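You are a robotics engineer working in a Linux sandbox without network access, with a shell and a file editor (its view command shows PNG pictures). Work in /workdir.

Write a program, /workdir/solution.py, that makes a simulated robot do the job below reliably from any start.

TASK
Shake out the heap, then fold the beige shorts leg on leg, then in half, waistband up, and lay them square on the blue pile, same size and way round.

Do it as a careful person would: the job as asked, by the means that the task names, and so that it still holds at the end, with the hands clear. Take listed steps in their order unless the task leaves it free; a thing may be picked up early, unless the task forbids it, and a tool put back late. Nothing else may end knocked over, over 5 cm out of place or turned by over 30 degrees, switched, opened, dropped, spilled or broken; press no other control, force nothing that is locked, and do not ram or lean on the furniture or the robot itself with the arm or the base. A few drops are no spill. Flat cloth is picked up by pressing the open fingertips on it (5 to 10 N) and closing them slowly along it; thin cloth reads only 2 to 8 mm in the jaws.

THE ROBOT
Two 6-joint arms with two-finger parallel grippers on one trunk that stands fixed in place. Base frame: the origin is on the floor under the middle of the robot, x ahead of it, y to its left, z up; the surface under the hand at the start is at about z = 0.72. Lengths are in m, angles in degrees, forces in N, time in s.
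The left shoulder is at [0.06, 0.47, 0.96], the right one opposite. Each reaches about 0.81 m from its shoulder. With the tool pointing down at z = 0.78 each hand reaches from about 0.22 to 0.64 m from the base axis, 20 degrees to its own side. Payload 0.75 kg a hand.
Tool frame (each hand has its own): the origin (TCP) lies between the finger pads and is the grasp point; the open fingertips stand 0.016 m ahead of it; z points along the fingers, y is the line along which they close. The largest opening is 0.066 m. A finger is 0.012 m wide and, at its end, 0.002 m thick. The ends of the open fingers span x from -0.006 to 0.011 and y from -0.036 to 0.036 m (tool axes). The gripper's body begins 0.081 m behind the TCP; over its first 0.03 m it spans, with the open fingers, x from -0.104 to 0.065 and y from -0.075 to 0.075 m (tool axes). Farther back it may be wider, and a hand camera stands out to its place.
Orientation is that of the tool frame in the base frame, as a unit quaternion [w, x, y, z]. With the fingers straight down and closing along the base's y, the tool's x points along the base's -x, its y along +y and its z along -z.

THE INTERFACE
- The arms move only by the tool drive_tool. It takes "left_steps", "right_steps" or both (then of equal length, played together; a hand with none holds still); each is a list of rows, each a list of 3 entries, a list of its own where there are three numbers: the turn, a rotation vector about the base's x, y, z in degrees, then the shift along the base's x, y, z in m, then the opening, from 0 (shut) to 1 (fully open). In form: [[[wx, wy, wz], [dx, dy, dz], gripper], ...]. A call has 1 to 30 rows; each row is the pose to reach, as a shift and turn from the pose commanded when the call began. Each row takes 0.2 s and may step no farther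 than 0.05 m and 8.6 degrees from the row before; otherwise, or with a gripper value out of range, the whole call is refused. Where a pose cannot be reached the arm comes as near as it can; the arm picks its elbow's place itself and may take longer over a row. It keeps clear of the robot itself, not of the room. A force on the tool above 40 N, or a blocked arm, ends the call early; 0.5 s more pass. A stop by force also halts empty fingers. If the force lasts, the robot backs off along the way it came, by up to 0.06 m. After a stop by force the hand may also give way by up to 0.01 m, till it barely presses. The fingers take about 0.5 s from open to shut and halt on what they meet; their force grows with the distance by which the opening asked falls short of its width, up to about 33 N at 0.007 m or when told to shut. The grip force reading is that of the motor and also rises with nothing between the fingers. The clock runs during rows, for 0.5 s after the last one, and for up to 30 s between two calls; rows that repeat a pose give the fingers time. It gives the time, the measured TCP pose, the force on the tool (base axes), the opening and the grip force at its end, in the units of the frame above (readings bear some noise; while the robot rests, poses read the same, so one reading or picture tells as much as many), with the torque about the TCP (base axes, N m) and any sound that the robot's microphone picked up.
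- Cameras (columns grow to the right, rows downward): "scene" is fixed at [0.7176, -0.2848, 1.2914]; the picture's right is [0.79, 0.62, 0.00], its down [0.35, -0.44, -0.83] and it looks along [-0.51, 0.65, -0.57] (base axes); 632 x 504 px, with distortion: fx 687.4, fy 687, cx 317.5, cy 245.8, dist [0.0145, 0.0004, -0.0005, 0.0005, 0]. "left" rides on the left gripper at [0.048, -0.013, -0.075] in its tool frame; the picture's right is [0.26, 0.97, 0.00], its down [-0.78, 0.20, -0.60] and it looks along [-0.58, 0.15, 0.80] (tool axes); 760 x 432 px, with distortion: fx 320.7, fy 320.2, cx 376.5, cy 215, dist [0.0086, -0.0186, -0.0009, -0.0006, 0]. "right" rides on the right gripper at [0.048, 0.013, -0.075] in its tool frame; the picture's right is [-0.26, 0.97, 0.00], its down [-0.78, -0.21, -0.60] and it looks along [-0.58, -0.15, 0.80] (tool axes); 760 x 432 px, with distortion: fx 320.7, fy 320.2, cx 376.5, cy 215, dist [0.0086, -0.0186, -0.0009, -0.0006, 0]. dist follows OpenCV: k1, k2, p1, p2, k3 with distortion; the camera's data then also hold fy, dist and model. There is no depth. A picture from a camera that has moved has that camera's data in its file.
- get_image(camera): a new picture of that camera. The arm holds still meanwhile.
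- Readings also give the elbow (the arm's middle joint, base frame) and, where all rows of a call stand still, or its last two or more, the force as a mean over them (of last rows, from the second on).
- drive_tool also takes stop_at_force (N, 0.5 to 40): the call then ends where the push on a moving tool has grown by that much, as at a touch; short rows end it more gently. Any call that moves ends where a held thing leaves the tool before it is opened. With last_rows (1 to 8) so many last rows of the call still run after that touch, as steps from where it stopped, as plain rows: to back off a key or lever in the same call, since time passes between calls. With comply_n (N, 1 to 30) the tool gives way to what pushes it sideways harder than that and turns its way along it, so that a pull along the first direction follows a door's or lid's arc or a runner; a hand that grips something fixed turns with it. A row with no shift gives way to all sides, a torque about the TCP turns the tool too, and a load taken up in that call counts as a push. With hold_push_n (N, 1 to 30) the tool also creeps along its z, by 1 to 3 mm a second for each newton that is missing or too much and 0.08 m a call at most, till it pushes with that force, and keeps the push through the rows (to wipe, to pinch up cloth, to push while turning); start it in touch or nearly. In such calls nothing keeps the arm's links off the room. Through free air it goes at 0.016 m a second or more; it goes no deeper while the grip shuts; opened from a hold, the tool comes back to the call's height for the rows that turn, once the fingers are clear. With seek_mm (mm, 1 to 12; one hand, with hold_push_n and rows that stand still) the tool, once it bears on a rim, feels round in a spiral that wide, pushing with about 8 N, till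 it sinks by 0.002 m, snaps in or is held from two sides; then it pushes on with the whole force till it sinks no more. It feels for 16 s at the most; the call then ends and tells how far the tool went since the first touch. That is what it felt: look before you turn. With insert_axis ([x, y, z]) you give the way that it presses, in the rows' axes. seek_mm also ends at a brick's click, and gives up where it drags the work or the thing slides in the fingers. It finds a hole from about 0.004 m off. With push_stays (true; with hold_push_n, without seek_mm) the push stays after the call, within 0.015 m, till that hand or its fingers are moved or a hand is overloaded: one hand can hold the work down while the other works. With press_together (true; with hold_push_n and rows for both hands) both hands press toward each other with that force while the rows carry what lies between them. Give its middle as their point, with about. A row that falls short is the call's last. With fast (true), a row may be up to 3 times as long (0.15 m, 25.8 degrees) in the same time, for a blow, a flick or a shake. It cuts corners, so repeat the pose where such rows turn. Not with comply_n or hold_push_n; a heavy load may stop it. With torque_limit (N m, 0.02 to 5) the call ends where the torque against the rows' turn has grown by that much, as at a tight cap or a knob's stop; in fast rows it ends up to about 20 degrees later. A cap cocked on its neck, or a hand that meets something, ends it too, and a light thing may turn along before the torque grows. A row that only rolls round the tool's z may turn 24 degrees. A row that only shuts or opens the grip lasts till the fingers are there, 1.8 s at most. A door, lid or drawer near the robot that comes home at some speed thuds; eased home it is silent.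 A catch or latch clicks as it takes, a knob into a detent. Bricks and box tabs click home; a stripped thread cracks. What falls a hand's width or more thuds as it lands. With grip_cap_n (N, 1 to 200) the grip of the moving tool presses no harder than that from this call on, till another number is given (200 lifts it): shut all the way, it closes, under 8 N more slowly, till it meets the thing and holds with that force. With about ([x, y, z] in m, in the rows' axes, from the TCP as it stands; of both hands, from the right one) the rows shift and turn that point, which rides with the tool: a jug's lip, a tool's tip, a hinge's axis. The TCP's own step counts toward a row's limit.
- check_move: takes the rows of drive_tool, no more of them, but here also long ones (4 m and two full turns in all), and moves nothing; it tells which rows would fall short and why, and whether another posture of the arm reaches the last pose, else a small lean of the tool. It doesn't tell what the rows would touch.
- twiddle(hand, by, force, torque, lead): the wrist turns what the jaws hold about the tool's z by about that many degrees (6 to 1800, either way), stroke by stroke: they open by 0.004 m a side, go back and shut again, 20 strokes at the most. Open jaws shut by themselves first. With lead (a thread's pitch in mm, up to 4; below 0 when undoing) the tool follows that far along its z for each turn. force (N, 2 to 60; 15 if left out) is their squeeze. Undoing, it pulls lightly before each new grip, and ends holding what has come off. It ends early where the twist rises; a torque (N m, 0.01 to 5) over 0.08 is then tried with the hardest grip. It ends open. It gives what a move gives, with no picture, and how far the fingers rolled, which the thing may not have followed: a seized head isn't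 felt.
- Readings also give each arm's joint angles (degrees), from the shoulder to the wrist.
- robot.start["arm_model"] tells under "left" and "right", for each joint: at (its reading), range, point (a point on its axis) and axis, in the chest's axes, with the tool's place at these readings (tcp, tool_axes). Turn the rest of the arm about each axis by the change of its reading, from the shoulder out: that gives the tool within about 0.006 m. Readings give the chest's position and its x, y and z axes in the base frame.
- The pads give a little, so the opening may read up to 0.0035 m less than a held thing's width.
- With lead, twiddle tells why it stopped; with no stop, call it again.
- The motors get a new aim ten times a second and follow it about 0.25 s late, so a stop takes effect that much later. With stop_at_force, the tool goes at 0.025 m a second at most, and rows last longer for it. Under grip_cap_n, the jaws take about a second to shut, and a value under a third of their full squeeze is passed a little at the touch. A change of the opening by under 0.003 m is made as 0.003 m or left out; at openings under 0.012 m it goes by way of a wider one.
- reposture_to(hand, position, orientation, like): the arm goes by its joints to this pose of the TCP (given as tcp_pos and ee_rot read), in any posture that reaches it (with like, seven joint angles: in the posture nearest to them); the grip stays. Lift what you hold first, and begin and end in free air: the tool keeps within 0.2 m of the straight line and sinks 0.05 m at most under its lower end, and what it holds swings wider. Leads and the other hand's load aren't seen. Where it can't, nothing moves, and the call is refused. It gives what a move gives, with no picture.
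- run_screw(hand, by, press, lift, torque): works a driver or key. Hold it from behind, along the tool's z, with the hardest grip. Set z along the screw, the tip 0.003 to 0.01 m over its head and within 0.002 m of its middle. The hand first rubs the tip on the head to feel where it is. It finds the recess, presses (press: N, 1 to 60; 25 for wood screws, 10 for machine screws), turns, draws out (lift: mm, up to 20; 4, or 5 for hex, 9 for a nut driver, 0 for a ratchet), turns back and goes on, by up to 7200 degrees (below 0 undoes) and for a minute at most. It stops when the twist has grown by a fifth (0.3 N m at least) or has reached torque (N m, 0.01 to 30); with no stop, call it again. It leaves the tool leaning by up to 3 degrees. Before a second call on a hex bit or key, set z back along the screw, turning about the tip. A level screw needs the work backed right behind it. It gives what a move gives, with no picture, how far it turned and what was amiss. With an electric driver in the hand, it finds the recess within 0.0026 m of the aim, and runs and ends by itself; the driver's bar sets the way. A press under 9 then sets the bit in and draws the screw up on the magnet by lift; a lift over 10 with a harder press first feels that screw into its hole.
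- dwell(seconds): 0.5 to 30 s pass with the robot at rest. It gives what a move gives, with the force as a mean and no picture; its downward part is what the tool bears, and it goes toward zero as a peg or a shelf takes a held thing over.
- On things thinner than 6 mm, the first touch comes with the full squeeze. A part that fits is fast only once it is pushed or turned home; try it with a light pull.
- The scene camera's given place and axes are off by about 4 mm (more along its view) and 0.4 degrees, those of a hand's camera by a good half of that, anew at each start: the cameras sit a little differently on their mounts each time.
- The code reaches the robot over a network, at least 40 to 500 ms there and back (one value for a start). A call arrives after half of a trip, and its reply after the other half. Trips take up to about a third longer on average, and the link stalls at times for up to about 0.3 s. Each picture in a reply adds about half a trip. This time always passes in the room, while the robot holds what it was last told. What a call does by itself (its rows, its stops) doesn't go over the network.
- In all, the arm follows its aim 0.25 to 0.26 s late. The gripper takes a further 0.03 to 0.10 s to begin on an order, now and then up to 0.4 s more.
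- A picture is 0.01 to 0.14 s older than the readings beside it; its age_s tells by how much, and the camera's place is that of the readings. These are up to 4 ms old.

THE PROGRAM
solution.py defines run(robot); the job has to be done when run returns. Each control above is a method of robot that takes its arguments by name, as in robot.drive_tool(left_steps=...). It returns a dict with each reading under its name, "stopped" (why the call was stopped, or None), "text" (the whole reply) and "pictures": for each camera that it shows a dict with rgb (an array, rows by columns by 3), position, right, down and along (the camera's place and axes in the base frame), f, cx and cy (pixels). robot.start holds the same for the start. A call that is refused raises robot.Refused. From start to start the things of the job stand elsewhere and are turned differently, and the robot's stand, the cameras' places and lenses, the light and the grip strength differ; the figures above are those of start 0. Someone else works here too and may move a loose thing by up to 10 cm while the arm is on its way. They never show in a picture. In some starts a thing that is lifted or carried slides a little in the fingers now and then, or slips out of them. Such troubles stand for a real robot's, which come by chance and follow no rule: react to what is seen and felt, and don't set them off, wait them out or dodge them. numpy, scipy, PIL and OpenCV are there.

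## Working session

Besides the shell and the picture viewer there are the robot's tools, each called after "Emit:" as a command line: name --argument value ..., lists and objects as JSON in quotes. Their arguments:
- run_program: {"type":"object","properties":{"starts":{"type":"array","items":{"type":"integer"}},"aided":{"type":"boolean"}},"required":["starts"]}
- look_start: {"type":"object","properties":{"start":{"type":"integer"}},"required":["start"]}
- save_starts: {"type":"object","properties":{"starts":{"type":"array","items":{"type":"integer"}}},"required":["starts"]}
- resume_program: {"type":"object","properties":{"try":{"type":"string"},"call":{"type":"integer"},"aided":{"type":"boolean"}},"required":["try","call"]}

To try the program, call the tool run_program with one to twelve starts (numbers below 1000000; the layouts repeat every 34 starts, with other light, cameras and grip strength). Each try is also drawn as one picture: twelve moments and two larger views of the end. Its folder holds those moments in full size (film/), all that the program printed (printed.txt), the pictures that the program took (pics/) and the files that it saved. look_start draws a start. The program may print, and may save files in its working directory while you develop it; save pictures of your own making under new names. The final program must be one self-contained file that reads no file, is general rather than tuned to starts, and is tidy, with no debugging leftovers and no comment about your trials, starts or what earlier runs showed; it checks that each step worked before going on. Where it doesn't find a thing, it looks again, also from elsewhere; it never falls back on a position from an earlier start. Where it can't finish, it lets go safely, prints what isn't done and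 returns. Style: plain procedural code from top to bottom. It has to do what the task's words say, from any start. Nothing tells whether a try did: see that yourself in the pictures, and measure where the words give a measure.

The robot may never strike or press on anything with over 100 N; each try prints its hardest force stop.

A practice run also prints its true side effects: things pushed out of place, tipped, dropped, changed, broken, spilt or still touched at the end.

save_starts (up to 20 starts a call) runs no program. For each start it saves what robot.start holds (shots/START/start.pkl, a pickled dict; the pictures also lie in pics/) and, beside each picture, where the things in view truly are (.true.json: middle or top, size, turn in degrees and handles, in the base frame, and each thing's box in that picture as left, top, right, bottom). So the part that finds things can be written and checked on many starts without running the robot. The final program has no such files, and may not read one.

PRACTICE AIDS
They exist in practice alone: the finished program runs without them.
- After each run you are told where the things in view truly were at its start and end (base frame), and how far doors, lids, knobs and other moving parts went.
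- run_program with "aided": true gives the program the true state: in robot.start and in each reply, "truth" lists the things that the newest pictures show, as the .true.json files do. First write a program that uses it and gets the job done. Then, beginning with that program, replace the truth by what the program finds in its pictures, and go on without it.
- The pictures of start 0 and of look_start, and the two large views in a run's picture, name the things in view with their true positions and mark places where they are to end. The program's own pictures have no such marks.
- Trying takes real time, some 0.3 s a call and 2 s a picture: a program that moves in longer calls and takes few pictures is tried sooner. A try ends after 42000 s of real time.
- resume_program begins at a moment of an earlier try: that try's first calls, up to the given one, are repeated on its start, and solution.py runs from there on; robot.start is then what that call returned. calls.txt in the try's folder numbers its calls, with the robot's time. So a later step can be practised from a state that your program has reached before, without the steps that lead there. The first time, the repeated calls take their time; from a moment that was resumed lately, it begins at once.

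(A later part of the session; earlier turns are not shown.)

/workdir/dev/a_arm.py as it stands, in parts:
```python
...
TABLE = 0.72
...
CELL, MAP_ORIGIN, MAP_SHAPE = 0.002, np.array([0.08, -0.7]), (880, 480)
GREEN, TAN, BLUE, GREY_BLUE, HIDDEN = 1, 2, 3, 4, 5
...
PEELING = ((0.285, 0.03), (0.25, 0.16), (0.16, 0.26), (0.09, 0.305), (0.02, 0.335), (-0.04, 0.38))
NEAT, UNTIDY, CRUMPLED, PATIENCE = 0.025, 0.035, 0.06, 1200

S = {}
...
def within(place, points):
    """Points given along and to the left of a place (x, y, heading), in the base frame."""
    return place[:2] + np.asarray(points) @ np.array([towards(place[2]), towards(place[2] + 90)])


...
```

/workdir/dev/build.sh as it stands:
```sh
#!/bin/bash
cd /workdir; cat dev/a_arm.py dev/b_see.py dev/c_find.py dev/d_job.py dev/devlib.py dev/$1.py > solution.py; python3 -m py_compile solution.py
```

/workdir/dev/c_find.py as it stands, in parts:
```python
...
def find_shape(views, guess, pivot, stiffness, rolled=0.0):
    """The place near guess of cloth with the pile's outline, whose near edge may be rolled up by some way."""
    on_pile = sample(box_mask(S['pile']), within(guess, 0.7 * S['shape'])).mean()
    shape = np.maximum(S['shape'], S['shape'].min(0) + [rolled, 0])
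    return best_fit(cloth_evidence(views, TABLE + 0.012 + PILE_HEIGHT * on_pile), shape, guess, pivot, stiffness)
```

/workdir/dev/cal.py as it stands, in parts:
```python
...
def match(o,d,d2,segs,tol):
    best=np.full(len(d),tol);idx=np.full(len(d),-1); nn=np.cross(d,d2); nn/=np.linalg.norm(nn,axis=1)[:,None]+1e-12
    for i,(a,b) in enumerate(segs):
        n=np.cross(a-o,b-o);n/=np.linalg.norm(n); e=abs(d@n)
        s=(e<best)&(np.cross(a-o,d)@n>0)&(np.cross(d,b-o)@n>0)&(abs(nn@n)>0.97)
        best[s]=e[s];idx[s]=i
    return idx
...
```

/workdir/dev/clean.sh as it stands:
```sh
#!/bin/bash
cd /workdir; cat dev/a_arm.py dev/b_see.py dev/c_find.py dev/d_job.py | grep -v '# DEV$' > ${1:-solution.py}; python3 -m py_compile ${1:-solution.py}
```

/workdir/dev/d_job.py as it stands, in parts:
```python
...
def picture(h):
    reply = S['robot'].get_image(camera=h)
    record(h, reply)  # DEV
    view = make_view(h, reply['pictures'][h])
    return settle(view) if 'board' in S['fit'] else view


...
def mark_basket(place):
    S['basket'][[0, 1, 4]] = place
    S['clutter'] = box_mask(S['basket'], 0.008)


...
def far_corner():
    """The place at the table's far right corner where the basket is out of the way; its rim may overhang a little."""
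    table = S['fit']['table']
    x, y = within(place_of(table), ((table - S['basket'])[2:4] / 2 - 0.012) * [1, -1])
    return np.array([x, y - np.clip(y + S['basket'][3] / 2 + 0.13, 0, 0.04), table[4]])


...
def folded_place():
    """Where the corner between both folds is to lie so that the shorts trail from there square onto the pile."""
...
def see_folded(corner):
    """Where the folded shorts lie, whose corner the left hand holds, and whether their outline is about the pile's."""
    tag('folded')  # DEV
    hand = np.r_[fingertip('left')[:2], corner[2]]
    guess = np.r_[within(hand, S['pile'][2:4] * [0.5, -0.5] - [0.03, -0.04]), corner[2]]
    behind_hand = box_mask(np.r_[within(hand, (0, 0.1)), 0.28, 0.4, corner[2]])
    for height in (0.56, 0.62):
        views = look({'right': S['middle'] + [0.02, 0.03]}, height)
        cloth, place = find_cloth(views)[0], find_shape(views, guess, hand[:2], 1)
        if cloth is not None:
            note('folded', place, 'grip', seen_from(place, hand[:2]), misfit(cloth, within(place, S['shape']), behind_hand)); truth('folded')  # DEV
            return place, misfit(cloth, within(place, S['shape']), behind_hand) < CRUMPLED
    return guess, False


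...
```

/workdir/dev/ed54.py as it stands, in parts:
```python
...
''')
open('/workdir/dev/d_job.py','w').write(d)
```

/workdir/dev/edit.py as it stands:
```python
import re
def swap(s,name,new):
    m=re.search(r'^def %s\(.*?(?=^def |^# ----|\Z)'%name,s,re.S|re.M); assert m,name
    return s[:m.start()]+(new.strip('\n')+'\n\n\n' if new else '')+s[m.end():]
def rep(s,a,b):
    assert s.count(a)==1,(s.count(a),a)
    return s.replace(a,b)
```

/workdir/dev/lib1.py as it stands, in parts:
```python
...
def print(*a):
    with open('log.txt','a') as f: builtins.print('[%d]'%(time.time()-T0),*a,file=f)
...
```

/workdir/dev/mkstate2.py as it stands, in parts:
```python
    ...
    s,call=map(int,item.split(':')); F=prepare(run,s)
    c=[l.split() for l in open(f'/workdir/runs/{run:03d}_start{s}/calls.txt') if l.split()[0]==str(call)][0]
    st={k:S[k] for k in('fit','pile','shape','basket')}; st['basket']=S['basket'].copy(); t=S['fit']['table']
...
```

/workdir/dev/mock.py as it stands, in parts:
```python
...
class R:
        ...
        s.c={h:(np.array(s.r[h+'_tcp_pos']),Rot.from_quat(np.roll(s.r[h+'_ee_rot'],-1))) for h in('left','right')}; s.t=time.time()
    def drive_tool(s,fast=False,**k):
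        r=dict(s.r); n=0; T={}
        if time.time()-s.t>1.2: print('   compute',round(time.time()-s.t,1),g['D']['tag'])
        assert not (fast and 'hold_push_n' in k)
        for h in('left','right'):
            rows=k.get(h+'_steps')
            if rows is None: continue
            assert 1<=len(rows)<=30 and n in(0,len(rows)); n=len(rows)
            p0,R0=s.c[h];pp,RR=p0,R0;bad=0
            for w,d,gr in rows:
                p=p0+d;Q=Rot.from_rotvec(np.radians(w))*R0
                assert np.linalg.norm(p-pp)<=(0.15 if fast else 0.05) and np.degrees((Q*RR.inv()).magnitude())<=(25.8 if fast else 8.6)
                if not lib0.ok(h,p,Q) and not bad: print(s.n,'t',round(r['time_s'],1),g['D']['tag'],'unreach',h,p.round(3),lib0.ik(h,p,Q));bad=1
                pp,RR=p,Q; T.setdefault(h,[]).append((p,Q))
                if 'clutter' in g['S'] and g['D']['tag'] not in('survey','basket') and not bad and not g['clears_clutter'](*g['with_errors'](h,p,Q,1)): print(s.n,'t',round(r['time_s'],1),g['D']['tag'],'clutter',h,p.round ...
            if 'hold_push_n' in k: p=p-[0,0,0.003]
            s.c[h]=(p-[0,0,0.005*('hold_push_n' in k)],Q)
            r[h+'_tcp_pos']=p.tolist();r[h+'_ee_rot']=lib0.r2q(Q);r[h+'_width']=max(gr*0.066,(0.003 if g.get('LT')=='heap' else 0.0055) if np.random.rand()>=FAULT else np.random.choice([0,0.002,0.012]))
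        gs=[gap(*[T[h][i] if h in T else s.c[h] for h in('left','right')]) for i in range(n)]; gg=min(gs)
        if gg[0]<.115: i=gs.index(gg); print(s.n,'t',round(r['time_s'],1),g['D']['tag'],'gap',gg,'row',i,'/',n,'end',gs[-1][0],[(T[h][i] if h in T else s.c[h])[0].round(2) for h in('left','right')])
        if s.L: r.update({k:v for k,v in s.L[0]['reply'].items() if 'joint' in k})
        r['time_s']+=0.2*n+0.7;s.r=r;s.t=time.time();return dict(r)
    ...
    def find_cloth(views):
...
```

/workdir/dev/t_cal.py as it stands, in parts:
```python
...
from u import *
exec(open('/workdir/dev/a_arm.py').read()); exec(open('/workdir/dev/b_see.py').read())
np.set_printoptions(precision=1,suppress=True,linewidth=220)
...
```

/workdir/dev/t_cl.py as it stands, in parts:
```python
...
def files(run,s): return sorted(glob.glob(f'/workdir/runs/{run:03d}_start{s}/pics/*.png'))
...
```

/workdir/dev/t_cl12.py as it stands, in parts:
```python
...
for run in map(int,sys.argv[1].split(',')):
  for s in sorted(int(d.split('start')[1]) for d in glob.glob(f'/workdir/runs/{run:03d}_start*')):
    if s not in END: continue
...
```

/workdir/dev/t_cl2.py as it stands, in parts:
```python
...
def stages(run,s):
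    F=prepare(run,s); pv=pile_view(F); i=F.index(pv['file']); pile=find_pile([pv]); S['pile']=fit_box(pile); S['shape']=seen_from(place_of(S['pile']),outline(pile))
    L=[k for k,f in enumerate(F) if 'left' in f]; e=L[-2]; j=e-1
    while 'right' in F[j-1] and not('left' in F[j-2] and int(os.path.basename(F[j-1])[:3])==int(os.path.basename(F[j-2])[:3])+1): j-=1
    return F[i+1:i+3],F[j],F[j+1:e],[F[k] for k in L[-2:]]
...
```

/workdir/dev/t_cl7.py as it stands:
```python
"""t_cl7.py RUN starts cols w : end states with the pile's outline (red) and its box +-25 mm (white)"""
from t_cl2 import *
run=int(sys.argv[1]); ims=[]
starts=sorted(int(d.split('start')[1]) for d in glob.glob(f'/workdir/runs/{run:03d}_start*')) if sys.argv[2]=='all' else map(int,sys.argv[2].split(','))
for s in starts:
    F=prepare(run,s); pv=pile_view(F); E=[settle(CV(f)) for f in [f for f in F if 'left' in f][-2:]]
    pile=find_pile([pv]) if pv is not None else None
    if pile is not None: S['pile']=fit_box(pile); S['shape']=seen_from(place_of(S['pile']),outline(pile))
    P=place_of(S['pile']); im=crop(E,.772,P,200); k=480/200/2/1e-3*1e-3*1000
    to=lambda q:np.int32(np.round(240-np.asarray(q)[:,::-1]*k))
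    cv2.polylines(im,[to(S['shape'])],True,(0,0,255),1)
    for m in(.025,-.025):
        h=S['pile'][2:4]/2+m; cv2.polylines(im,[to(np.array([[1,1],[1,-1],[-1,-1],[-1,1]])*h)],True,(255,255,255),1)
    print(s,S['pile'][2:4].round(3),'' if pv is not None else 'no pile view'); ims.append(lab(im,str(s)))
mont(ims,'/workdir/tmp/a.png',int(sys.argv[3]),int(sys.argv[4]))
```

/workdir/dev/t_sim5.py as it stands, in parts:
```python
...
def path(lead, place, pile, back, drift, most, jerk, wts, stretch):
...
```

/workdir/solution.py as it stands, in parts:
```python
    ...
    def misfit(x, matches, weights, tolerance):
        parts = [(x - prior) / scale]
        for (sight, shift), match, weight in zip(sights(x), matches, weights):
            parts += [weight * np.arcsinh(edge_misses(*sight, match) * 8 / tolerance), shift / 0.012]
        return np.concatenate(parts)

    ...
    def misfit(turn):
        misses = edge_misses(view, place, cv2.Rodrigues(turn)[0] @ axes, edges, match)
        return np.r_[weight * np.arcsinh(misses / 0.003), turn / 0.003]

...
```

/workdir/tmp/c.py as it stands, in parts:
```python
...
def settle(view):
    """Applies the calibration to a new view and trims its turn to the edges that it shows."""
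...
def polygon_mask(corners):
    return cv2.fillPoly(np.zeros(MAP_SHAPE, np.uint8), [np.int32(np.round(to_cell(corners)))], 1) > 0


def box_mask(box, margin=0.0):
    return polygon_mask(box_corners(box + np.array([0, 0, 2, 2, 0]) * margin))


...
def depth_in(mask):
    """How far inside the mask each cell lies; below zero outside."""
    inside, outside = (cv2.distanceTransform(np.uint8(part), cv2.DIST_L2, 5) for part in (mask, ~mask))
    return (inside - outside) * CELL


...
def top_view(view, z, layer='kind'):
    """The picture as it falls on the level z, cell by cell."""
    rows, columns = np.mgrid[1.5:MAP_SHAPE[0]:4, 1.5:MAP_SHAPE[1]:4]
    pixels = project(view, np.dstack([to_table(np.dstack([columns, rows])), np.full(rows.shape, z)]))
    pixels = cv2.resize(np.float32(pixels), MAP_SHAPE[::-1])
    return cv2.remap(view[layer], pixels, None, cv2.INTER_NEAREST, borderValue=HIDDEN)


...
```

View /workdir/tmp/b.png

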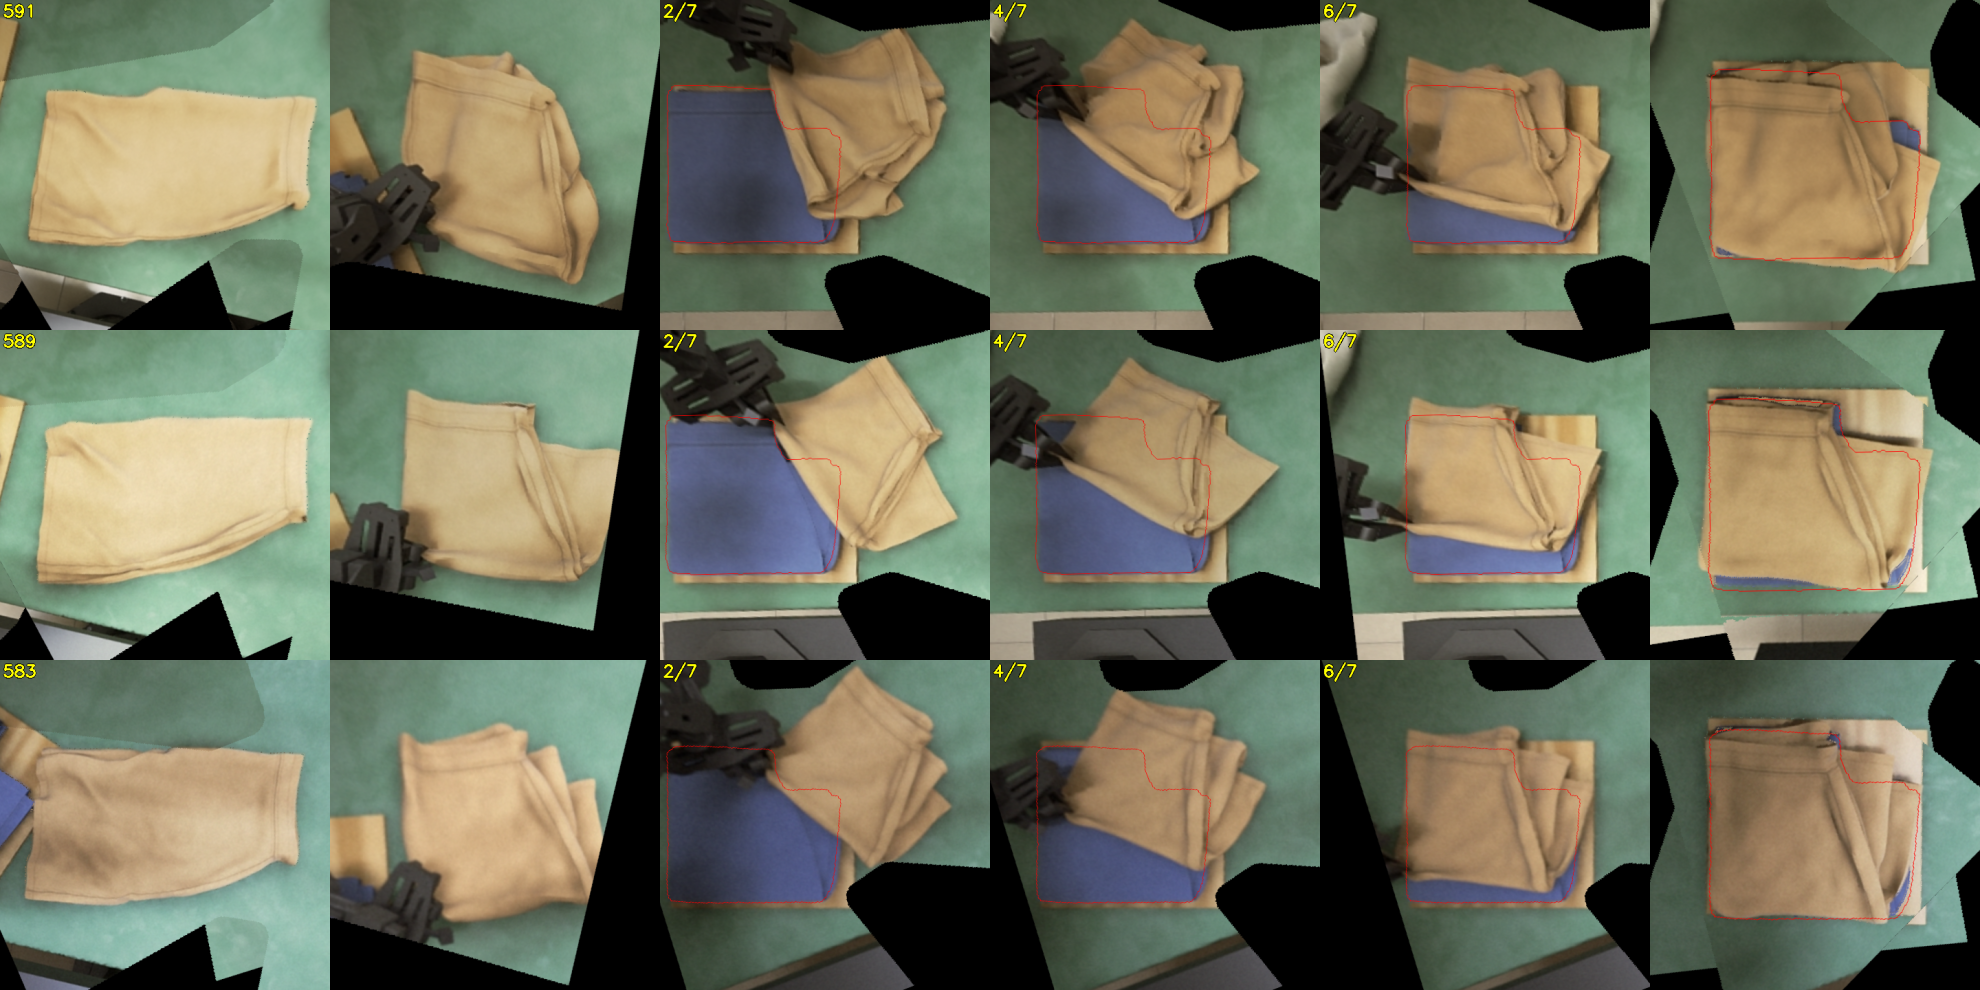

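```bash
cd /workdir/dev; tail -52 ../runs/054_start583/calls.txt | head -24 | tr '\n' ';' | sed 's/drive_tool/d/g; s/get_image/IMG/g'; echo; python3 - <<'E'
import cv2,numpy as np
r='/workdir/runs/054_start591/'
ims=[cv2.resize(cv2.imread(r+f),(900,520)) for f in('film/09_222s.png','pics/118_left.png','pics/119_right.png','pics/142_right.png')]
cv2.imwrite('/workdir/tmp/a.png',np.vstack([np.hstack(ims[:2]),np.hstack(ims[2:])]))
E
for d in ../runs/05[1-4]_*; do python3 - $d <<'E'
import sys
L=[l.split() for l in open(sys.argv[1]+'/calls.txt') if l[0].isdigit()]
t=[float(l[1]) for l in L]; g=[(L[i][0],round(t[i]-t[i-1],1)) for i in range(20,len(t)) if t[i]-t[i-1]>9]
if g: print(sys.argv[1][-12:],g)
E
done
```

```text
84 159.3 s d;85 164.5 s d;86 167.7 s d;87 171.2 s d;88 171.3 s IMG;89 175.5 s d;90 175.7 s IMG;91 175.9 s IMG;92 180.1 s d;93 180.2 s IMG;94 180.5 s IMG;95 181.8 s d;96 184.3 s d;97 185.6 s d;98 189.5 s d;99 191.2 s d;100 194.2 s d;101 196.6 s d;102 200.6 s d;103 203.3 s d;104 206.0 s d;105 206.1 s IMG;106 208.3 s d;107 212.4 s d;
051_start547 [('104', 17.2)]
053_start573 [('33', 12.6)]
054_start580 [('45', 12.5)]
054_start591 [('101', 12.6)]
```

View /workdir/tmp/a.png

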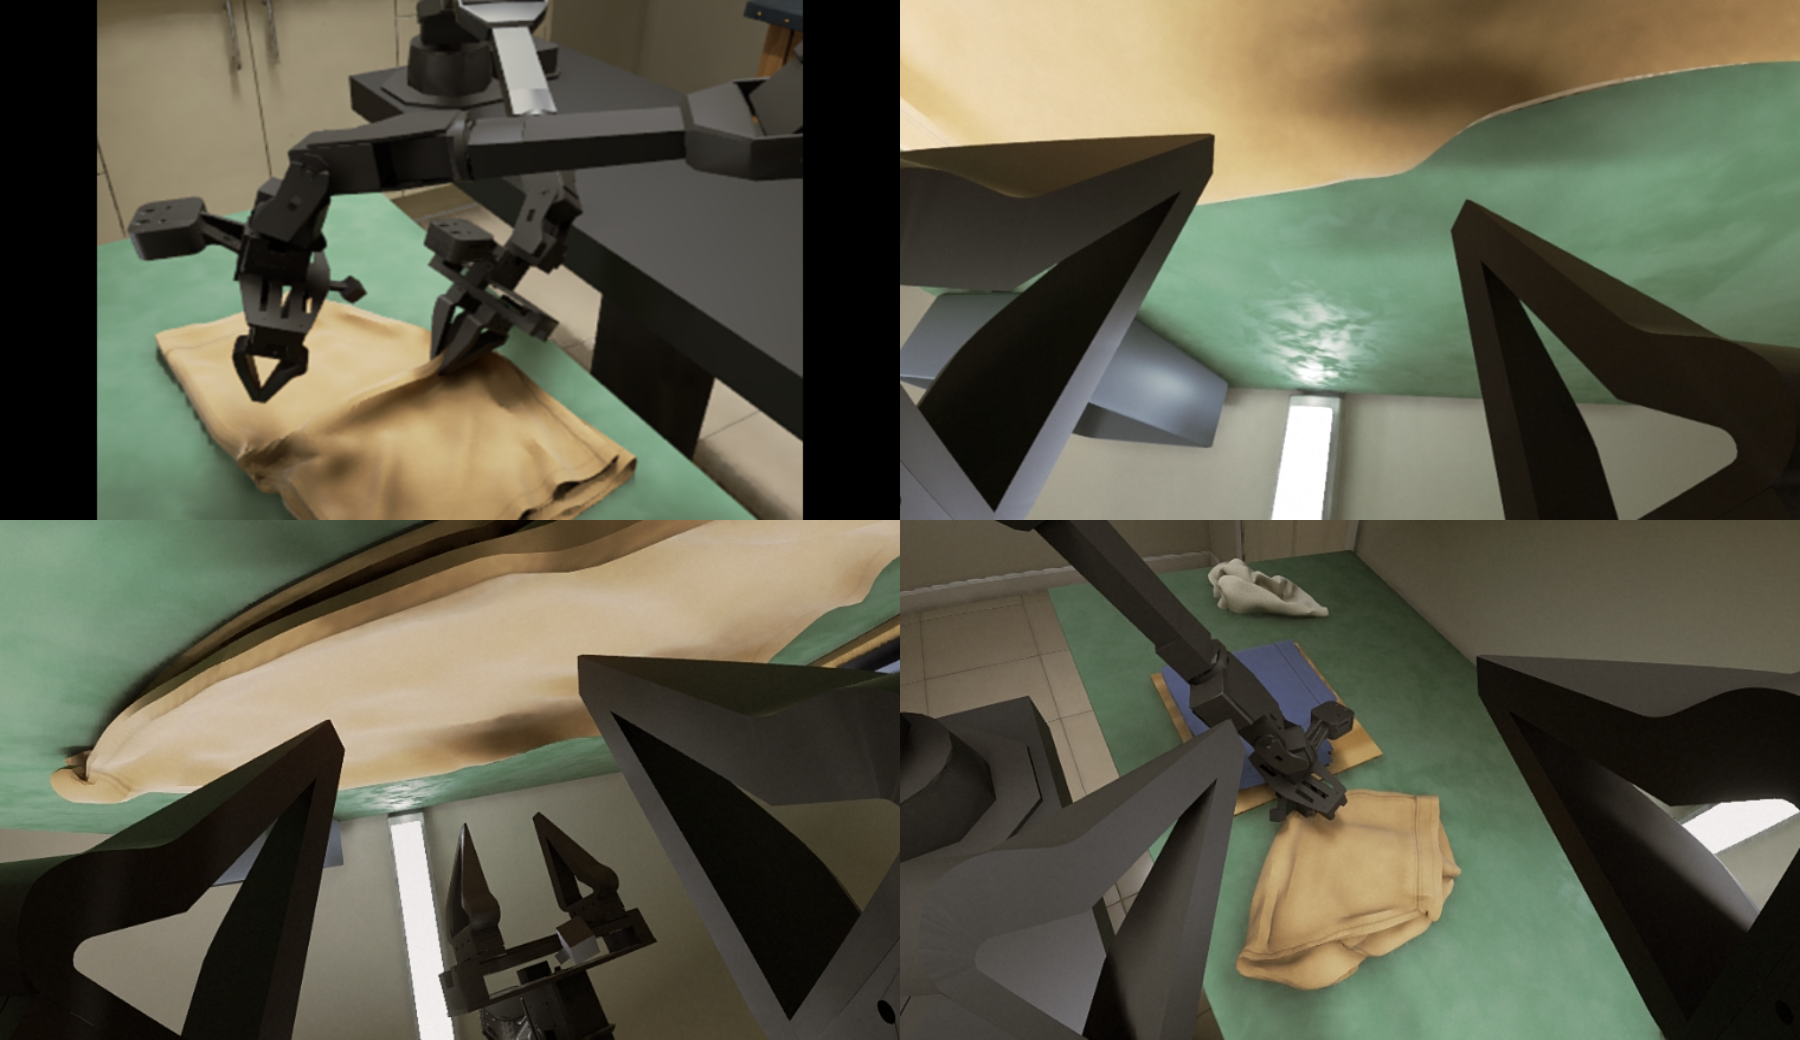

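```bash
cd /workdir; for d in runs/03[0-5]_* runs/04[79]_* runs/050_*; do python3 - $d <<'E'
import sys,re,os
L=[l.split() for l in open(sys.argv[1]+'/calls.txt') if l[0].isdigit()]
t=[float(l[1]) for l in L]; g=[(t[i-1],t[i]) for i in range(20,len(t)) if 11<t[i]-t[i-1]<14.5]
f=sys.argv[1]+'/log.txt'
if g and os.path.exists(f):
    G=[(float(m.group(1)),l.strip()) for l in open(f) if (m:=re.match(r'\[\d+\|([\d.]+)\]',l))]
    for a,b in g[:2]:
        print('==',sys.argv[1][-12:],a,b)
        for x in [l for tt,l in G if tt<=a][-1:]+[l for tt,l in G if tt>a][:1]: print('   ',x[:150])
E
done 2>&1 | head -70; python3 -c "
import cv2
im=cv2.imread('/workdir/runs/054_start591/film/09_222s.png'); print(im.shape); h,w=im.shape[:2]
cv2.imwrite('/workdir/tmp/a.png',cv2.resize(im[int(.4*h):,int(.12*w):int(.72*w)],None,fx=2.5,fy=2.5,interpolation=cv2.INTER_CUBIC))"
```

```text
== 030_start259 265.3 278.2
    [1928|264.1] lift left [0.307, 0.018, 0.771] err [-2, 6, -21] r [1.8, -0.7, 0.2] Fz -7.6 w 6.4 g 11.9
    [2062|285.6]   TRUTH heap [[0.412, 0.045, 0.722], [0.502, 0.085, 0.721], [0.53, -0.009, 0.723], [0.521, -0.035, 0.725]] neck [0.51, 0.116, 0.749] top 
== 032_start307 264.3 277.1
    [1796|263.0] lift left [0.326, -0.002, 0.762] err [-4, 7, -22] r [1.9, -1.0, 0.2] Fz -8.2 w 6.1 g 14.2
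    [1920|284.9]   TRUTH heap [[0.448, 0.007, 0.721], [0.635, 0.037, 0.722], [0.285, -0.003, 0.758], [0.507, -0.058, 0.722]] neck [0.41, 0.098, 0.731] top
== 033_start346 391.3 404.0
    [2865|389.9] lift left [0.578, 0.148, 0.764] err [-1, 2, -25] r [0.4, 1.1, -0.3] Fz -8.4 w 5.8 g 12.9
    [3052|409.1]   TRUTH heap [[0.446, 0.095, 0.722], [0.543, 0.141, 0.721], [0.701, 0.168, 0.729], [0.556, 0.108, 0.74]] neck [0.685, 0.221, 0.746] top 0
== 033_start369 289.9 302.4
    [1866|288.5] lift left [0.524, 0.087, 0.758] err [-7, 3, -27] r [-0.7, 2.3, -0.1] Fz -7.7 w 4.6 g 14.5
    [2025|305.1] low left [0.527, 0.085, 0.761] err [1, 3, -2] r [-0.5, 0.1, -0.2] Fz 4.0 w 65.5 g 0.1
== 034_start380 256.9 269.5
    [2139|255.6] lift left [0.244, 0.2, 0.779] err [-4, 4, -5] r [0.8, -1.2, -0.2] Fz -7.9 w 6.5 g 25.6
    [2236|273.5]   TRUTH heap [[0.57, 0.313, 0.722], [0.748, -0.063, 0.736], [0.283, -0.124, 0.738], [0.249, 0.192, 0.766]] neck [0.309, 0.024, 0.744] top
(400, 640, 3)
```

View /workdir/tmp/a.png

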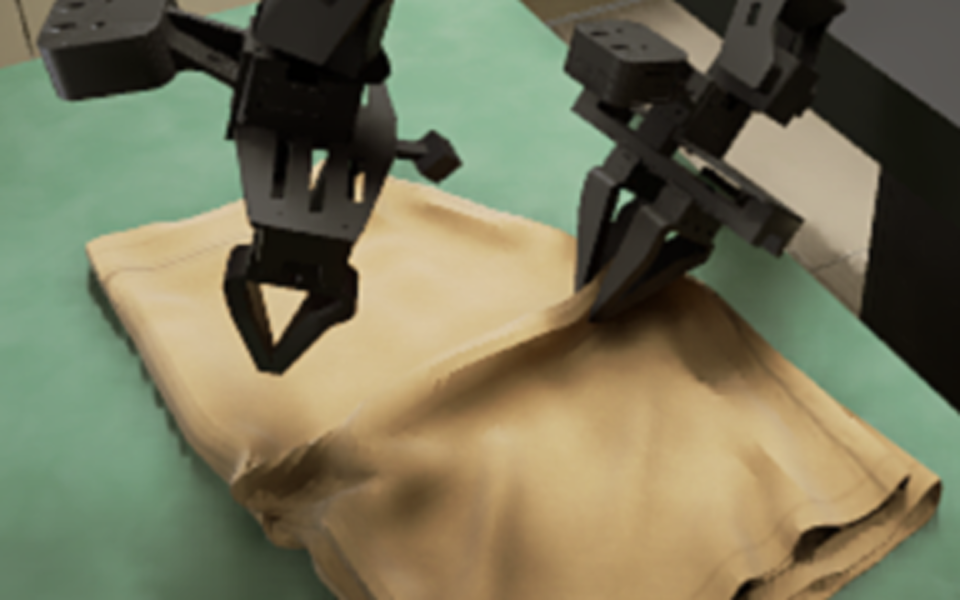

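```bash
cd /workdir/dev; cat > t_cl13.py <<'E'
from t_cl6 import *
for run in map(int,sys.argv[1].split(',')):
  for s in sorted(int(d.split('start')[1]) for d in glob.glob(f'/workdir/runs/{run:03d}_start*')):
    D_,fo,T,E=stages(run,s); S['clutter']=np.zeros(MAP_SHAPE,bool)
    if S['basket'] is not None: mark_basket(far_corner())
    corner=folded_place(); hand=np.r_[within(corner,(0,-.035)),corner[2]]
    guess=np.r_[within(hand,S['pile'][2:4]*[.5,-.5]-[.03,-.04]),corner[2]]; behind=box_mask(np.r_[within(hand,(0,.1)),.28,.4,corner[2]])
    W=[settle(CV(fo))]; cloth,place=find_cloth(W)[0],find_shape(W,guess,hand[:2],1)
    shape=within(place,S['shape']); inside,hull=polygon_mask(shape),polygon_mask(cv2.convexHull(np.float32(shape))[:,0])
    counted=~(box_mask(S['fit']['board'],.03)|behind); seen=top_view(W[0],TABLE+.006); vis=np.isin(seen,(GREEN,TAN))
    out,short=[-depth_in(a)[b&counted].min(initial=0)*1000 for a,b in((hull,cloth),(cloth,inside))]
    vshort=-depth_in(cloth)[inside&counted&vis].min(initial=0)*1000
    area=((cloth&~inside&counted).sum()+(inside&~cloth&counted&vis).sum())*CELL**2*1e4
    L=[l.split() for l in open(f'/workdir/runs/{run:03d}_start{s}/calls.txt') if l[0].isdigit()]
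    I=[int(l[0]) for l in L if 'image' in l[-1]]; F=[f for f in files(run,s)[3:]]; k=F.index(fo)
    print(s,'out %2.0f short %2.0f seen-short %2.0f area %3.0f'%(out,short,vshort,area),'calls',I[k]-I[k-1],flush=True)
E
(python3 t_cl13.py 51,52 > ../tmp/p1.txt 2>&1 & python3 t_cl13.py 53,54 > ../tmp/p2.txt 2>&1; wait); cat ../tmp/p1.txt ../tmp/p2.txt
```

```text
544 out  8 short 21 seen-short 21 area  45 calls 11
545 out 18 short 11 seen-short 11 area  48 calls 11
546 out 16 short 18 seen-short 12 area  34 calls 12
547 out 10 short 10 seen-short 10 area  23 calls 20
548 out 13 short  8 seen-short  8 area  42 calls 11
549 out  6 short 65 seen-short 61 area  92 calls 8
550 out 10 short 11 seen-short 11 area  28 calls 21
551 out 12 short 26 seen-short 26 area  43 calls 11
552 out 14 short 22 seen-short 22 area  51 calls 11
553 out 20 short 18 seen-short 18 area  48 calls 12
554 out 17 short 14 seen-short 14 area  58 calls 11
555 out  6 short 19 seen-short 16 area  37 calls 19
556 out 15 short 16 seen-short 16 area  33 calls 11
557 out 21 short  8 seen-short  8 area  61 calls 11
558 out  8 short 14 seen-short 13 area  27 calls 19
559 out  4 short 13 seen-short 13 area  37 calls 11
560 out  6 short 27 seen-short 27 area  74 calls 11
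561 out 20 short 24 seen-short 24 area  67 calls 11
562 out 15 short 10 seen-short 10 area  38 calls 12
563 out 34 short 78 seen-short 78 area 162 calls 8
564 out 13 short 26 seen-short 26 area  46 calls 19
565 out  6 short 22 seen-short 22 area  60 calls 11
566 out 16 short 18 seen-short 14 area  42 calls 11
567 out 31 short 12 seen-short 12 area  64 calls 11
568 out 11 short 13 seen-short 10 area  28 calls 12
569 out 13 short 15 seen-short 15 area  33 calls 12
570 out  4 short 25 seen-short 25 area  33 calls 11
571 out 19 short 23 seen-short 20 area  58 calls 11
572 out 18 short 12 seen-short 12 area  55 calls 20
573 out  8 short 17 seen-short 17 area  51 calls 12
574 out  8 short 11 seen-short 11 area  24 calls 19
575 out 20 short 22 seen-short 22 area  69 calls 11
576 out 17 short 34 seen-short 34 area  60 calls 12
577 out 10 short 27 seen-short 27 area  52 calls 11
578 out 14 short 27 seen-short 27 area  58 calls 12
584 out  2 short 30 seen-short 30 area  49 calls 12
579 out  6 short 24 seen-short 22 area  49 calls 11
580 out 23 short 27 seen-short 27 area  69 calls 11
581 out  8 short 26 seen-short 26 area  57 calls 11
582 out 13 short 14 seen-short 14 area  40 calls 11
583 out 13 short 20 seen-short 18 area  58 calls 11
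585 out 17 short 13 seen-short 13 area  35 calls 11
586 out 23 short 13 seen-short 13 area  39 calls 11
587 out 17 short 27 seen-short 27 area  81 calls 12
588 out 17 short 16 seen-short 16 area  56 calls 11
589 out 15 short 18 seen-short 18 area  50 calls 19
590 out 18 short 25 seen-short 25 area  56 calls 11
591 out 25 short 46 seen-short 46 area  90 calls 19
```

```bash
cd /workdir/dev; cat > ed55.py <<'E'
from edit import *
a,d=(open(f'/workdir/dev/{f}_054.py').read() for f in('a_arm','d_job'))
a=rep(a,"NEAT, UNTIDY, CRUMPLED, PATIENCE = 0.025, 0.035, 0.06, 1200","NEAT, UNTIDY, SPLAYED, CRUMPLED, PATIENCE = 0.025, 0.035, 0.042, 0.06, 1200")
d=rep(d,"cloth, place = find_cloth(views)[0], find_shape(views, guess, hand[:2], 1)","(cloth, bare), place = find_cloth(views), find_shape(views, guess, hand[:2], 1)")
d=rep(d,"return place, misfit(cloth, within(place, S['shape']), behind_hand) < CRUMPLED","return place, misfit(cloth, within(place, S['shape']), behind_hand | ~(cloth | bare)) < SPLAYED")
open('/workdir/dev/a_arm.py','w').write(a); open('/workdir/dev/d_job.py','w').write(d)
E
python3 ed55.py; diff d_job_054.py d_job.py; grep -h "\] folded " ../runs/04[79]_*/log.txt ../runs/050_*/log.txt | sed -E 's/.*grip \[[^]]*\]//' | python3 -c "
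import sys,re
print([[round(float(x)*1000) for x in re.findall(r'[\d.]+',l)] for l in sys.stdin])"; cd /workdir; dev/build.sh e42; timeout 200 python3 dev/mock.py 181 2>&1 | grep -E "folded|RESULT|Error|time" | cut -c1-150 | tail -5; dev/clean.sh; cp solution.py dev/clean_055.py; for f in a_arm b_see c_find d_job; do cp dev/$f.py dev/${f}_055.py; done; diff dev/clean_054.py solution.py; awk 'length>130' solution.py | wc -l
```

```text
683c683
<         cloth, place = find_cloth(views)[0], find_shape(views, guess, hand[:2], 1)
---
>         (cloth, bare), place = find_cloth(views), find_shape(views, guess, hand[:2], 1)
686c686
<             return place, misfit(cloth, within(place, S['shape']), behind_hand) < CRUMPLED
---
>             return place, misfit(cloth, within(place, S['shape']), behind_hand | ~(cloth | bare)) < SPLAYED
[[22, 12], [22, 20], [27, 15], [30, 17], [26, 45], [23, 16], [21, 20], [14, 12], [27, 20], [23, 18], [20, 34], [22, 13], [23, 12], [24, 28], [13, 32], [20, 10], [14, 17], [28, 13], [16, 26], [14, 11], [23, 17], [16, 16], [10, 17], [16, 7], [10, 30], [12, 18], [45, 11], [20, 23], [40, 35], [12, 20], [19, 20], [30, 22], [20, 13], [28, 19], [19, 25], [87, 8], [23, 24]]
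[4|246.5] RESULT the blue pile has shifted
181 time 267 basket
48c48
< NEAT, UNTIDY, CRUMPLED, PATIENCE = 0.025, 0.035, 0.06, 1200
---
> NEAT, UNTIDY, SPLAYED, CRUMPLED, PATIENCE = 0.025, 0.035, 0.042, 0.06, 1200
1374c1374
<         cloth, place = find_cloth(views)[0], find_shape(views, guess, hand[:2], 1)
---
>         (cloth, bare), place = find_cloth(views), find_shape(views, guess, hand[:2], 1)
1376c1376
<             return place, misfit(cloth, within(place, S['shape']), behind_hand) < CRUMPLED
---
>             return place, misfit(cloth, within(place, S['shape']), behind_hand | ~(cloth | bare)) < SPLAYED
0
```

Emit:
run_program --starts '[592,593,594,595,596,597,598,599,600,601,602,603]'

```text
start 592: the program ran to its end; ended at 284 s after 143 calls; force stops 0; side effects: none; picture: runs/055_start592/film.png
truly, at the start (base frame, m): beige shorts middle [0.461, 0.089, 0.753], its own corners (two of the hem, then the upper outer ends) [[0.507, 0.079, 0.721], [0.498, 0.209, 0.721], [0.393, 0.207, 0.726], [0.368, 0.059, 0.722]], the middle of its top edge [0.441, 0.165, 0.721], 18% lying open; folded blue shorts middle [0.412, 0.513, 0.752], turned -83.0 degrees
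truly, at the end (base frame, m): beige shorts middle [0.403, 0.54, 0.771], its own corners (two of the hem, then the upper outer ends) [[0.482, 0.383, 0.762], [0.507, 0.395, 0.76], [0.553, 0.518, 0.785], [0.534, 0.52, 0.796]], the middle of its top edge [0.538, 0.679, 0.765], 30% lying open; folded blue shorts middle [0.411, 0.513, 0.752], turned -83.0 degrees; folded blue shorts middle [0.416, 0.52, 0.736], turned -86.0 degrees; pile board middle [0.415, 0.519, 0.724], turned -84.0 degrees

start 593: the program ran to its end; ended at 269 s after 144 calls; force stops 0; side effects: none; picture: runs/055_start593/film.png
truly, at the start (base frame, m): beige shorts middle [0.461, 0.089, 0.753], its own corners (two of the hem, then the upper outer ends) [[0.507, 0.079, 0.721], [0.498, 0.209, 0.721], [0.393, 0.207, 0.726], [0.368, 0.059, 0.722]], the middle of its top edge [0.441, 0.165, 0.721], 18% lying open; work basket middle [0.56, -0.239, 0.765], turned 9.0 degrees
truly, at the end (base frame, m): beige shorts middle [0.454, 0.579, 0.771], its own corners (two of the hem, then the upper outer ends) [[0.575, 0.437, 0.769], [0.584, 0.473, 0.767], [0.594, 0.582, 0.776], [0.6, 0.598, 0.785]], the middle of its top edge [0.537, 0.748, 0.762], 30% lying open; folded blue shorts middle [0.457, 0.564, 0.752], turned -69.0 degrees; folded blue shorts middle [0.46, 0.571, 0.736], turned -72.0 degrees; pile board middle [0.459, 0.57, 0.724], turned -70.0 degrees; work basket middle [0.567, -0.239, 0.765], turned 8.0 degrees

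start 594: the program ran to its end; ended at 281 s after 136 calls; force stops 0; side effects: none; picture: runs/055_start594/film.png
truly, at the start (base frame, m): beige shorts middle [0.511, 0.089, 0.753], its own corners (two of the hem, then the upper outer ends) [[0.557, 0.079, 0.721], [0.548, 0.209, 0.721], [0.443, 0.207, 0.726], [0.418, 0.059, 0.722]], the middle of its top edge [0.491, 0.165, 0.721], 18% lying open; folded blue shorts middle [0.488, 0.567, 0.752], turned -77.0 degrees; folded blue shorts middle [0.492, 0.575, 0.736], turned -79.0 degrees; pile board middle [0.491, 0.573, 0.724], turned -78.0 degrees
truly, at the end (base frame, m): beige shorts middle [0.478, 0.583, 0.77], its own corners (two of the hem, then the upper outer ends) [[0.575, 0.422, 0.769], [0.596, 0.455, 0.76], [0.634, 0.564, 0.767], [0.618, 0.557, 0.791]], the middle of its top edge [0.592, 0.742, 0.778], 31% lying open; folded blue shorts middle [0.487, 0.568, 0.752], turned -76.0 degrees; pile board middle [0.491, 0.574, 0.724], turned -78.0 degrees

start 595: the program ran to its end; ended at 301 s after 135 calls; force stops 0; side effects: none; picture: runs/055_start595/film.png
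truly, at the start (base frame, m): beige shorts middle [0.461, -0.06, 0.753], its own corners (two of the hem, then the upper outer ends) [[0.507, -0.071, 0.721], [0.498, 0.059, 0.721], [0.393, 0.058, 0.726], [0.368, -0.091, 0.722]], the middle of its top edge [0.441, 0.015, 0.721], 18% lying open; work basket middle [0.663, -0.387, 0.765], turned 24.0 degrees
truly, at the end (base frame, m): beige shorts middle [0.387, 0.416, 0.771], its own corners (two of the hem, then the upper outer ends) [[0.405, 0.231, 0.764], [0.449, 0.246, 0.763], [0.505, 0.341, 0.776], [0.508, 0.354, 0.797]], the middle of its top edge [0.553, 0.513, 0.764], 31% lying open; folded blue shorts middle [0.386, 0.39, 0.752], turned -101.0 degrees; folded blue shorts middle [0.393, 0.395, 0.736], turned -103.0 degrees; pile board middle [0.391, 0.394, 0.724], turned -102.0 degrees

start 596: the program ran to its end; ended at 282 s after 136 calls; force stops 0; side effects: none; picture: runs/055_start596/film.png
truly, at the start (base frame, m): beige shorts middle [0.461, 0.04, 0.753], its own corners (two of the hem, then the upper outer ends) [[0.507, 0.029, 0.721], [0.498, 0.159, 0.721], [0.393, 0.158, 0.726], [0.368, 0.009, 0.722]], the middle of its top edge [0.441, 0.115, 0.721], 18% lying open; work basket middle [0.591, -0.278, 0.765], turned 29.0 degrees
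truly, at the end (base frame, m): beige shorts middle [0.449, 0.531, 0.771], its own corners (two of the hem, then the upper outer ends) [[0.488, 0.342, 0.762], [0.541, 0.373, 0.762], [0.596, 0.509, 0.774], [0.585, 0.504, 0.802]], the middle of its top edge [0.576, 0.68, 0.777], 33% lying open; folded blue shorts middle [0.461, 0.508, 0.752], turned -84.0 degrees; folded blue shorts middle [0.466, 0.515, 0.736], turned -86.0 degrees; pile board middle [0.465, 0.513, 0.724], turned -85.0 degrees; work basket middle [0.589, -0.275, 0.765], turned 28.0 degrees

start 597: the program ran to its end; ended at 263 s after 136 calls; force stops 1, the hardest at 40 N; side effects: none; picture: runs/055_start597/film.png
truly, at the start (base frame, m): beige shorts middle [0.449, 0.131, 0.753], its own corners (two of the hem, then the upper outer ends) [[0.403, 0.141, 0.721], [0.412, 0.011, 0.721], [0.517, 0.013, 0.726], [0.542, 0.161, 0.722]], the middle of its top edge [0.469, 0.055, 0.721], 18% lying open; folded blue shorts middle [0.441, 0.588, 0.752], turned -103.0 degrees; folded blue shorts middle [0.448, 0.592, 0.736], turned -106.0 degrees; pile board middle [0.446, 0.592, 0.724], turned -104.0 degrees; work basket middle [0.641, -0.252, 0.765], turned 10.0 degrees
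truly, at the end (base frame, m): beige shorts middle [0.436, 0.621, 0.771], its own corners (two of the hem, then the upper outer ends) [[0.436, 0.431, 0.771], [0.489, 0.452, 0.773], [0.565, 0.549, 0.772], [0.568, 0.545, 0.782]], the middle of its top edge [0.61, 0.711, 0.769], 32% lying open; folded blue shorts middle [0.441, 0.588, 0.752], turned -103.0 degrees; folded blue shorts middle [0.448, 0.593, 0.736], turned -106.0 degrees; pile board middle [0.446, 0.592, 0.724], turned -104.0 degrees

start 598: the program ran to its end; ended at 347 s after 174 calls; force stops 0; side effects: none; picture: runs/055_start598/film.png
truly, at the start (base frame, m): beige shorts middle [0.449, 0.181, 0.753], its own corners (two of the hem, then the upper outer ends) [[0.403, 0.191, 0.721], [0.412, 0.061, 0.721], [0.517, 0.063, 0.726], [0.542, 0.211, 0.722]], the middle of its top edge [0.469, 0.105, 0.721], 18% lying open; folded blue shorts middle [0.433, 0.578, 0.752], turned -85.0 degrees; folded blue shorts middle [0.438, 0.585, 0.736], turned -88.0 degrees; pile board middle [0.436, 0.584, 0.724], turned -87.0 degrees
truly, at the end (base frame, m): beige shorts middle [0.424, 0.596, 0.771], its own corners (two of the hem, then the upper outer ends) [[0.5, 0.431, 0.754], [0.51, 0.462, 0.77], [0.579, 0.589, 0.758], [0.561, 0.571, 0.784]], the middle of its top edge [0.551, 0.737, 0.763], 30% lying open; folded blue shorts middle [0.415, 0.585, 0.752], turned -81.0 degrees; folded blue shorts middle [0.437, 0.585, 0.736], turned -88.0 degrees; pile board middle [0.436, 0.584, 0.724], turned -87.0 degrees

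start 599: the program ran to its end; ended at 1385 s after 672 calls; force stops 1, the hardest at 40 N; side effects: none; picture: runs/055_start599/film.png
truly, at the start (base frame, m): beige shorts middle [0.399, 0.181, 0.753], its own corners (two of the hem, then the upper outer ends) [[0.353, 0.191, 0.721], [0.362, 0.062, 0.721], [0.467, 0.063, 0.726], [0.492, 0.211, 0.722]], the middle of its top edge [0.419, 0.105, 0.721], 18% lying open; folded blue shorts middle [0.408, 0.644, 0.752], turned -92.0 degrees; folded blue shorts middle [0.414, 0.649, 0.736], turned -95.0 degrees; pile board middle [0.412, 0.649, 0.724], turned -94.0 degrees; work basket middle [0.529, -0.188, 0.765], turned 8.0 degrees
truly, at the end (base frame, m): beige shorts middle [0.417, 0.043, 0.738], its own corners (two of the hem, then the upper outer ends) [[0.431, 0.278, 0.731], [0.639, 0.171, 0.741], [0.362, -0.073, 0.743], [0.407, -0.065, 0.723]], the middle of its top edge [0.3, -0.135, 0.728], 42% lying open; folded blue shorts middle [0.408, 0.644, 0.752], turned -92.0 degrees; folded blue shorts middle [0.414, 0.649, 0.736], turned -95.0 degrees; pile board middle [0.412, 0.649, 0.724], turned -94.0 degrees; work basket middle [0.527, -0.194, 0.765], turned 7.0 degrees
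Not done: the shorts could not be folded neatly, and they are not on the pile.

start 600: the program ran to its end; ended at 256 s after 138 calls; force stops 0; side effects: none; picture: runs/055_start600/film.png
truly, at the start (base frame, m): beige shorts middle [0.461, -0.061, 0.753], its own corners (two of the hem, then the upper outer ends) [[0.507, -0.071, 0.721], [0.498, 0.059, 0.721], [0.393, 0.057, 0.726], [0.368, -0.091, 0.722]], the middle of its top edge [0.441, 0.015, 0.721], 18% lying open; work basket middle [0.595, -0.396, 0.765], turned -7.0 degrees; folded blue shorts middle [0.437, 0.405, 0.752], turned -76.0 degrees; folded blue shorts middle [0.441, 0.412, 0.736], turned -79.0 degrees; pile board middle [0.44, 0.411, 0.724], turned -78.0 degrees
truly, at the end (base frame, m): beige shorts middle [0.426, 0.424, 0.771], its own corners (two of the hem, then the upper outer ends) [[0.516, 0.275, 0.762], [0.542, 0.294, 0.772], [0.579, 0.414, 0.77], [0.586, 0.425, 0.789]], the middle of its top edge [0.55, 0.575, 0.763], 30% lying open; folded blue shorts middle [0.437, 0.405, 0.752], turned -76.0 degrees; folded blue shorts middle [0.441, 0.412, 0.736], turned -79.0 degrees; pile board middle [0.44, 0.411, 0.724], turned -78.0 degrees; work basket middle [0.587, -0.39, 0.765], turned -8.0 degrees

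start 601: the program ran to its end; ended at 281 s after 135 calls; force stops 0; side effects: none; picture: runs/055_start601/film.png
truly, at the start (base frame, m): beige shorts middle [0.461, 0.089, 0.753], its own corners (two of the hem, then the upper outer ends) [[0.507, 0.079, 0.721], [0.498, 0.209, 0.721], [0.393, 0.207, 0.726], [0.368, 0.059, 0.722]], the middle of its top edge [0.441, 0.165, 0.721], 18% lying open; folded blue shorts middle [0.461, 0.523, 0.752], turned -77.0 degrees; folded blue shorts middle [0.465, 0.53, 0.736], turned -79.0 degrees; pile board middle [0.464, 0.529, 0.724], turned -78.0 degrees; work basket middle [0.645, -0.285, 0.765], turned 4.0 degrees
truly, at the end (base frame, m): beige shorts middle [0.453, 0.538, 0.771], its own corners (two of the hem, then the upper outer ends) [[0.553, 0.4, 0.773], [0.562, 0.434, 0.765], [0.605, 0.517, 0.749], [0.592, 0.508, 0.788]], the middle of its top edge [0.568, 0.694, 0.766], 29% lying open; folded blue shorts middle [0.442, 0.526, 0.752], turned -72.0 degrees; folded blue shorts middle [0.465, 0.53, 0.736], turned -79.0 degrees; pile board middle [0.463, 0.529, 0.724], turned -78.0 degrees
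Not done: the blue pile has shifted.

start 602: the program ran to its end; ended at 249 s after 135 calls; force stops 0; side effects: none; picture: runs/055_start602/film.png
truly, at the start (base frame, m): beige shorts middle [0.499, 0.081, 0.753], its own corners (two of the hem, then the upper outer ends) [[0.453, 0.091, 0.721], [0.462, -0.038, 0.721], [0.567, -0.037, 0.726], [0.592, 0.111, 0.722]], the middle of its top edge [0.519, 0.005, 0.721], 18% lying open; folded blue shorts middle [0.476, 0.477, 0.752], turned -88.0 degrees; pile board middle [0.48, 0.482, 0.724], turned -89.0 degrees; folded blue shorts middle [0.482, 0.483, 0.736], turned -90.0 degrees
truly, at the end (base frame, m): beige shorts middle [0.465, 0.5, 0.77], its own corners (two of the hem, then the upper outer ends) [[0.529, 0.335, 0.762], [0.548, 0.336, 0.771], [0.606, 0.453, 0.776], [0.6, 0.456, 0.792]], the middle of its top edge [0.61, 0.637, 0.77], 30% lying open; folded blue shorts middle [0.476, 0.477, 0.752], turned -88.0 degrees; folded blue shorts middle [0.481, 0.483, 0.736], turned -90.0 degrees; pile board middle [0.48, 0.482, 0.724], turned -89.0 degrees

start 603: the program ran to its end; ended at 249 s after 135 calls; force stops 0; side effects: none; picture: runs/055_start603/film.png
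truly, at the start (base frame, m): beige shorts middle [0.461, 0.089, 0.753], its own corners (two of the hem, then the upper outer ends) [[0.507, 0.079, 0.721], [0.498, 0.209, 0.721], [0.393, 0.207, 0.726], [0.368, 0.059, 0.722]], the middle of its top edge [0.441, 0.165, 0.721], 18% lying open
truly, at the end (base frame, m): beige shorts middle [0.376, 0.59, 0.771], its own corners (two of the hem, then the upper outer ends) [[0.43, 0.412, 0.773], [0.48, 0.48, 0.762], [0.527, 0.554, 0.766], [0.514, 0.543, 0.785]], the middle of its top edge [0.511, 0.73, 0.784], 32% lying open; folded blue shorts middle [0.391, 0.566, 0.752], turned -82.0 degrees; folded blue shorts middle [0.396, 0.573, 0.736], turned -85.0 degrees; pile board middle [0.394, 0.572, 0.724], turned -83.0 degrees
```

```bash
cd /workdir/dev; cmp ../solution.py clean_055.py && echo same; timeout 100 python3 t_cl7.py 55 592,593,594,595,596,597,598,600,601,602,603 4 480 >/dev/null
```

```text
same
```

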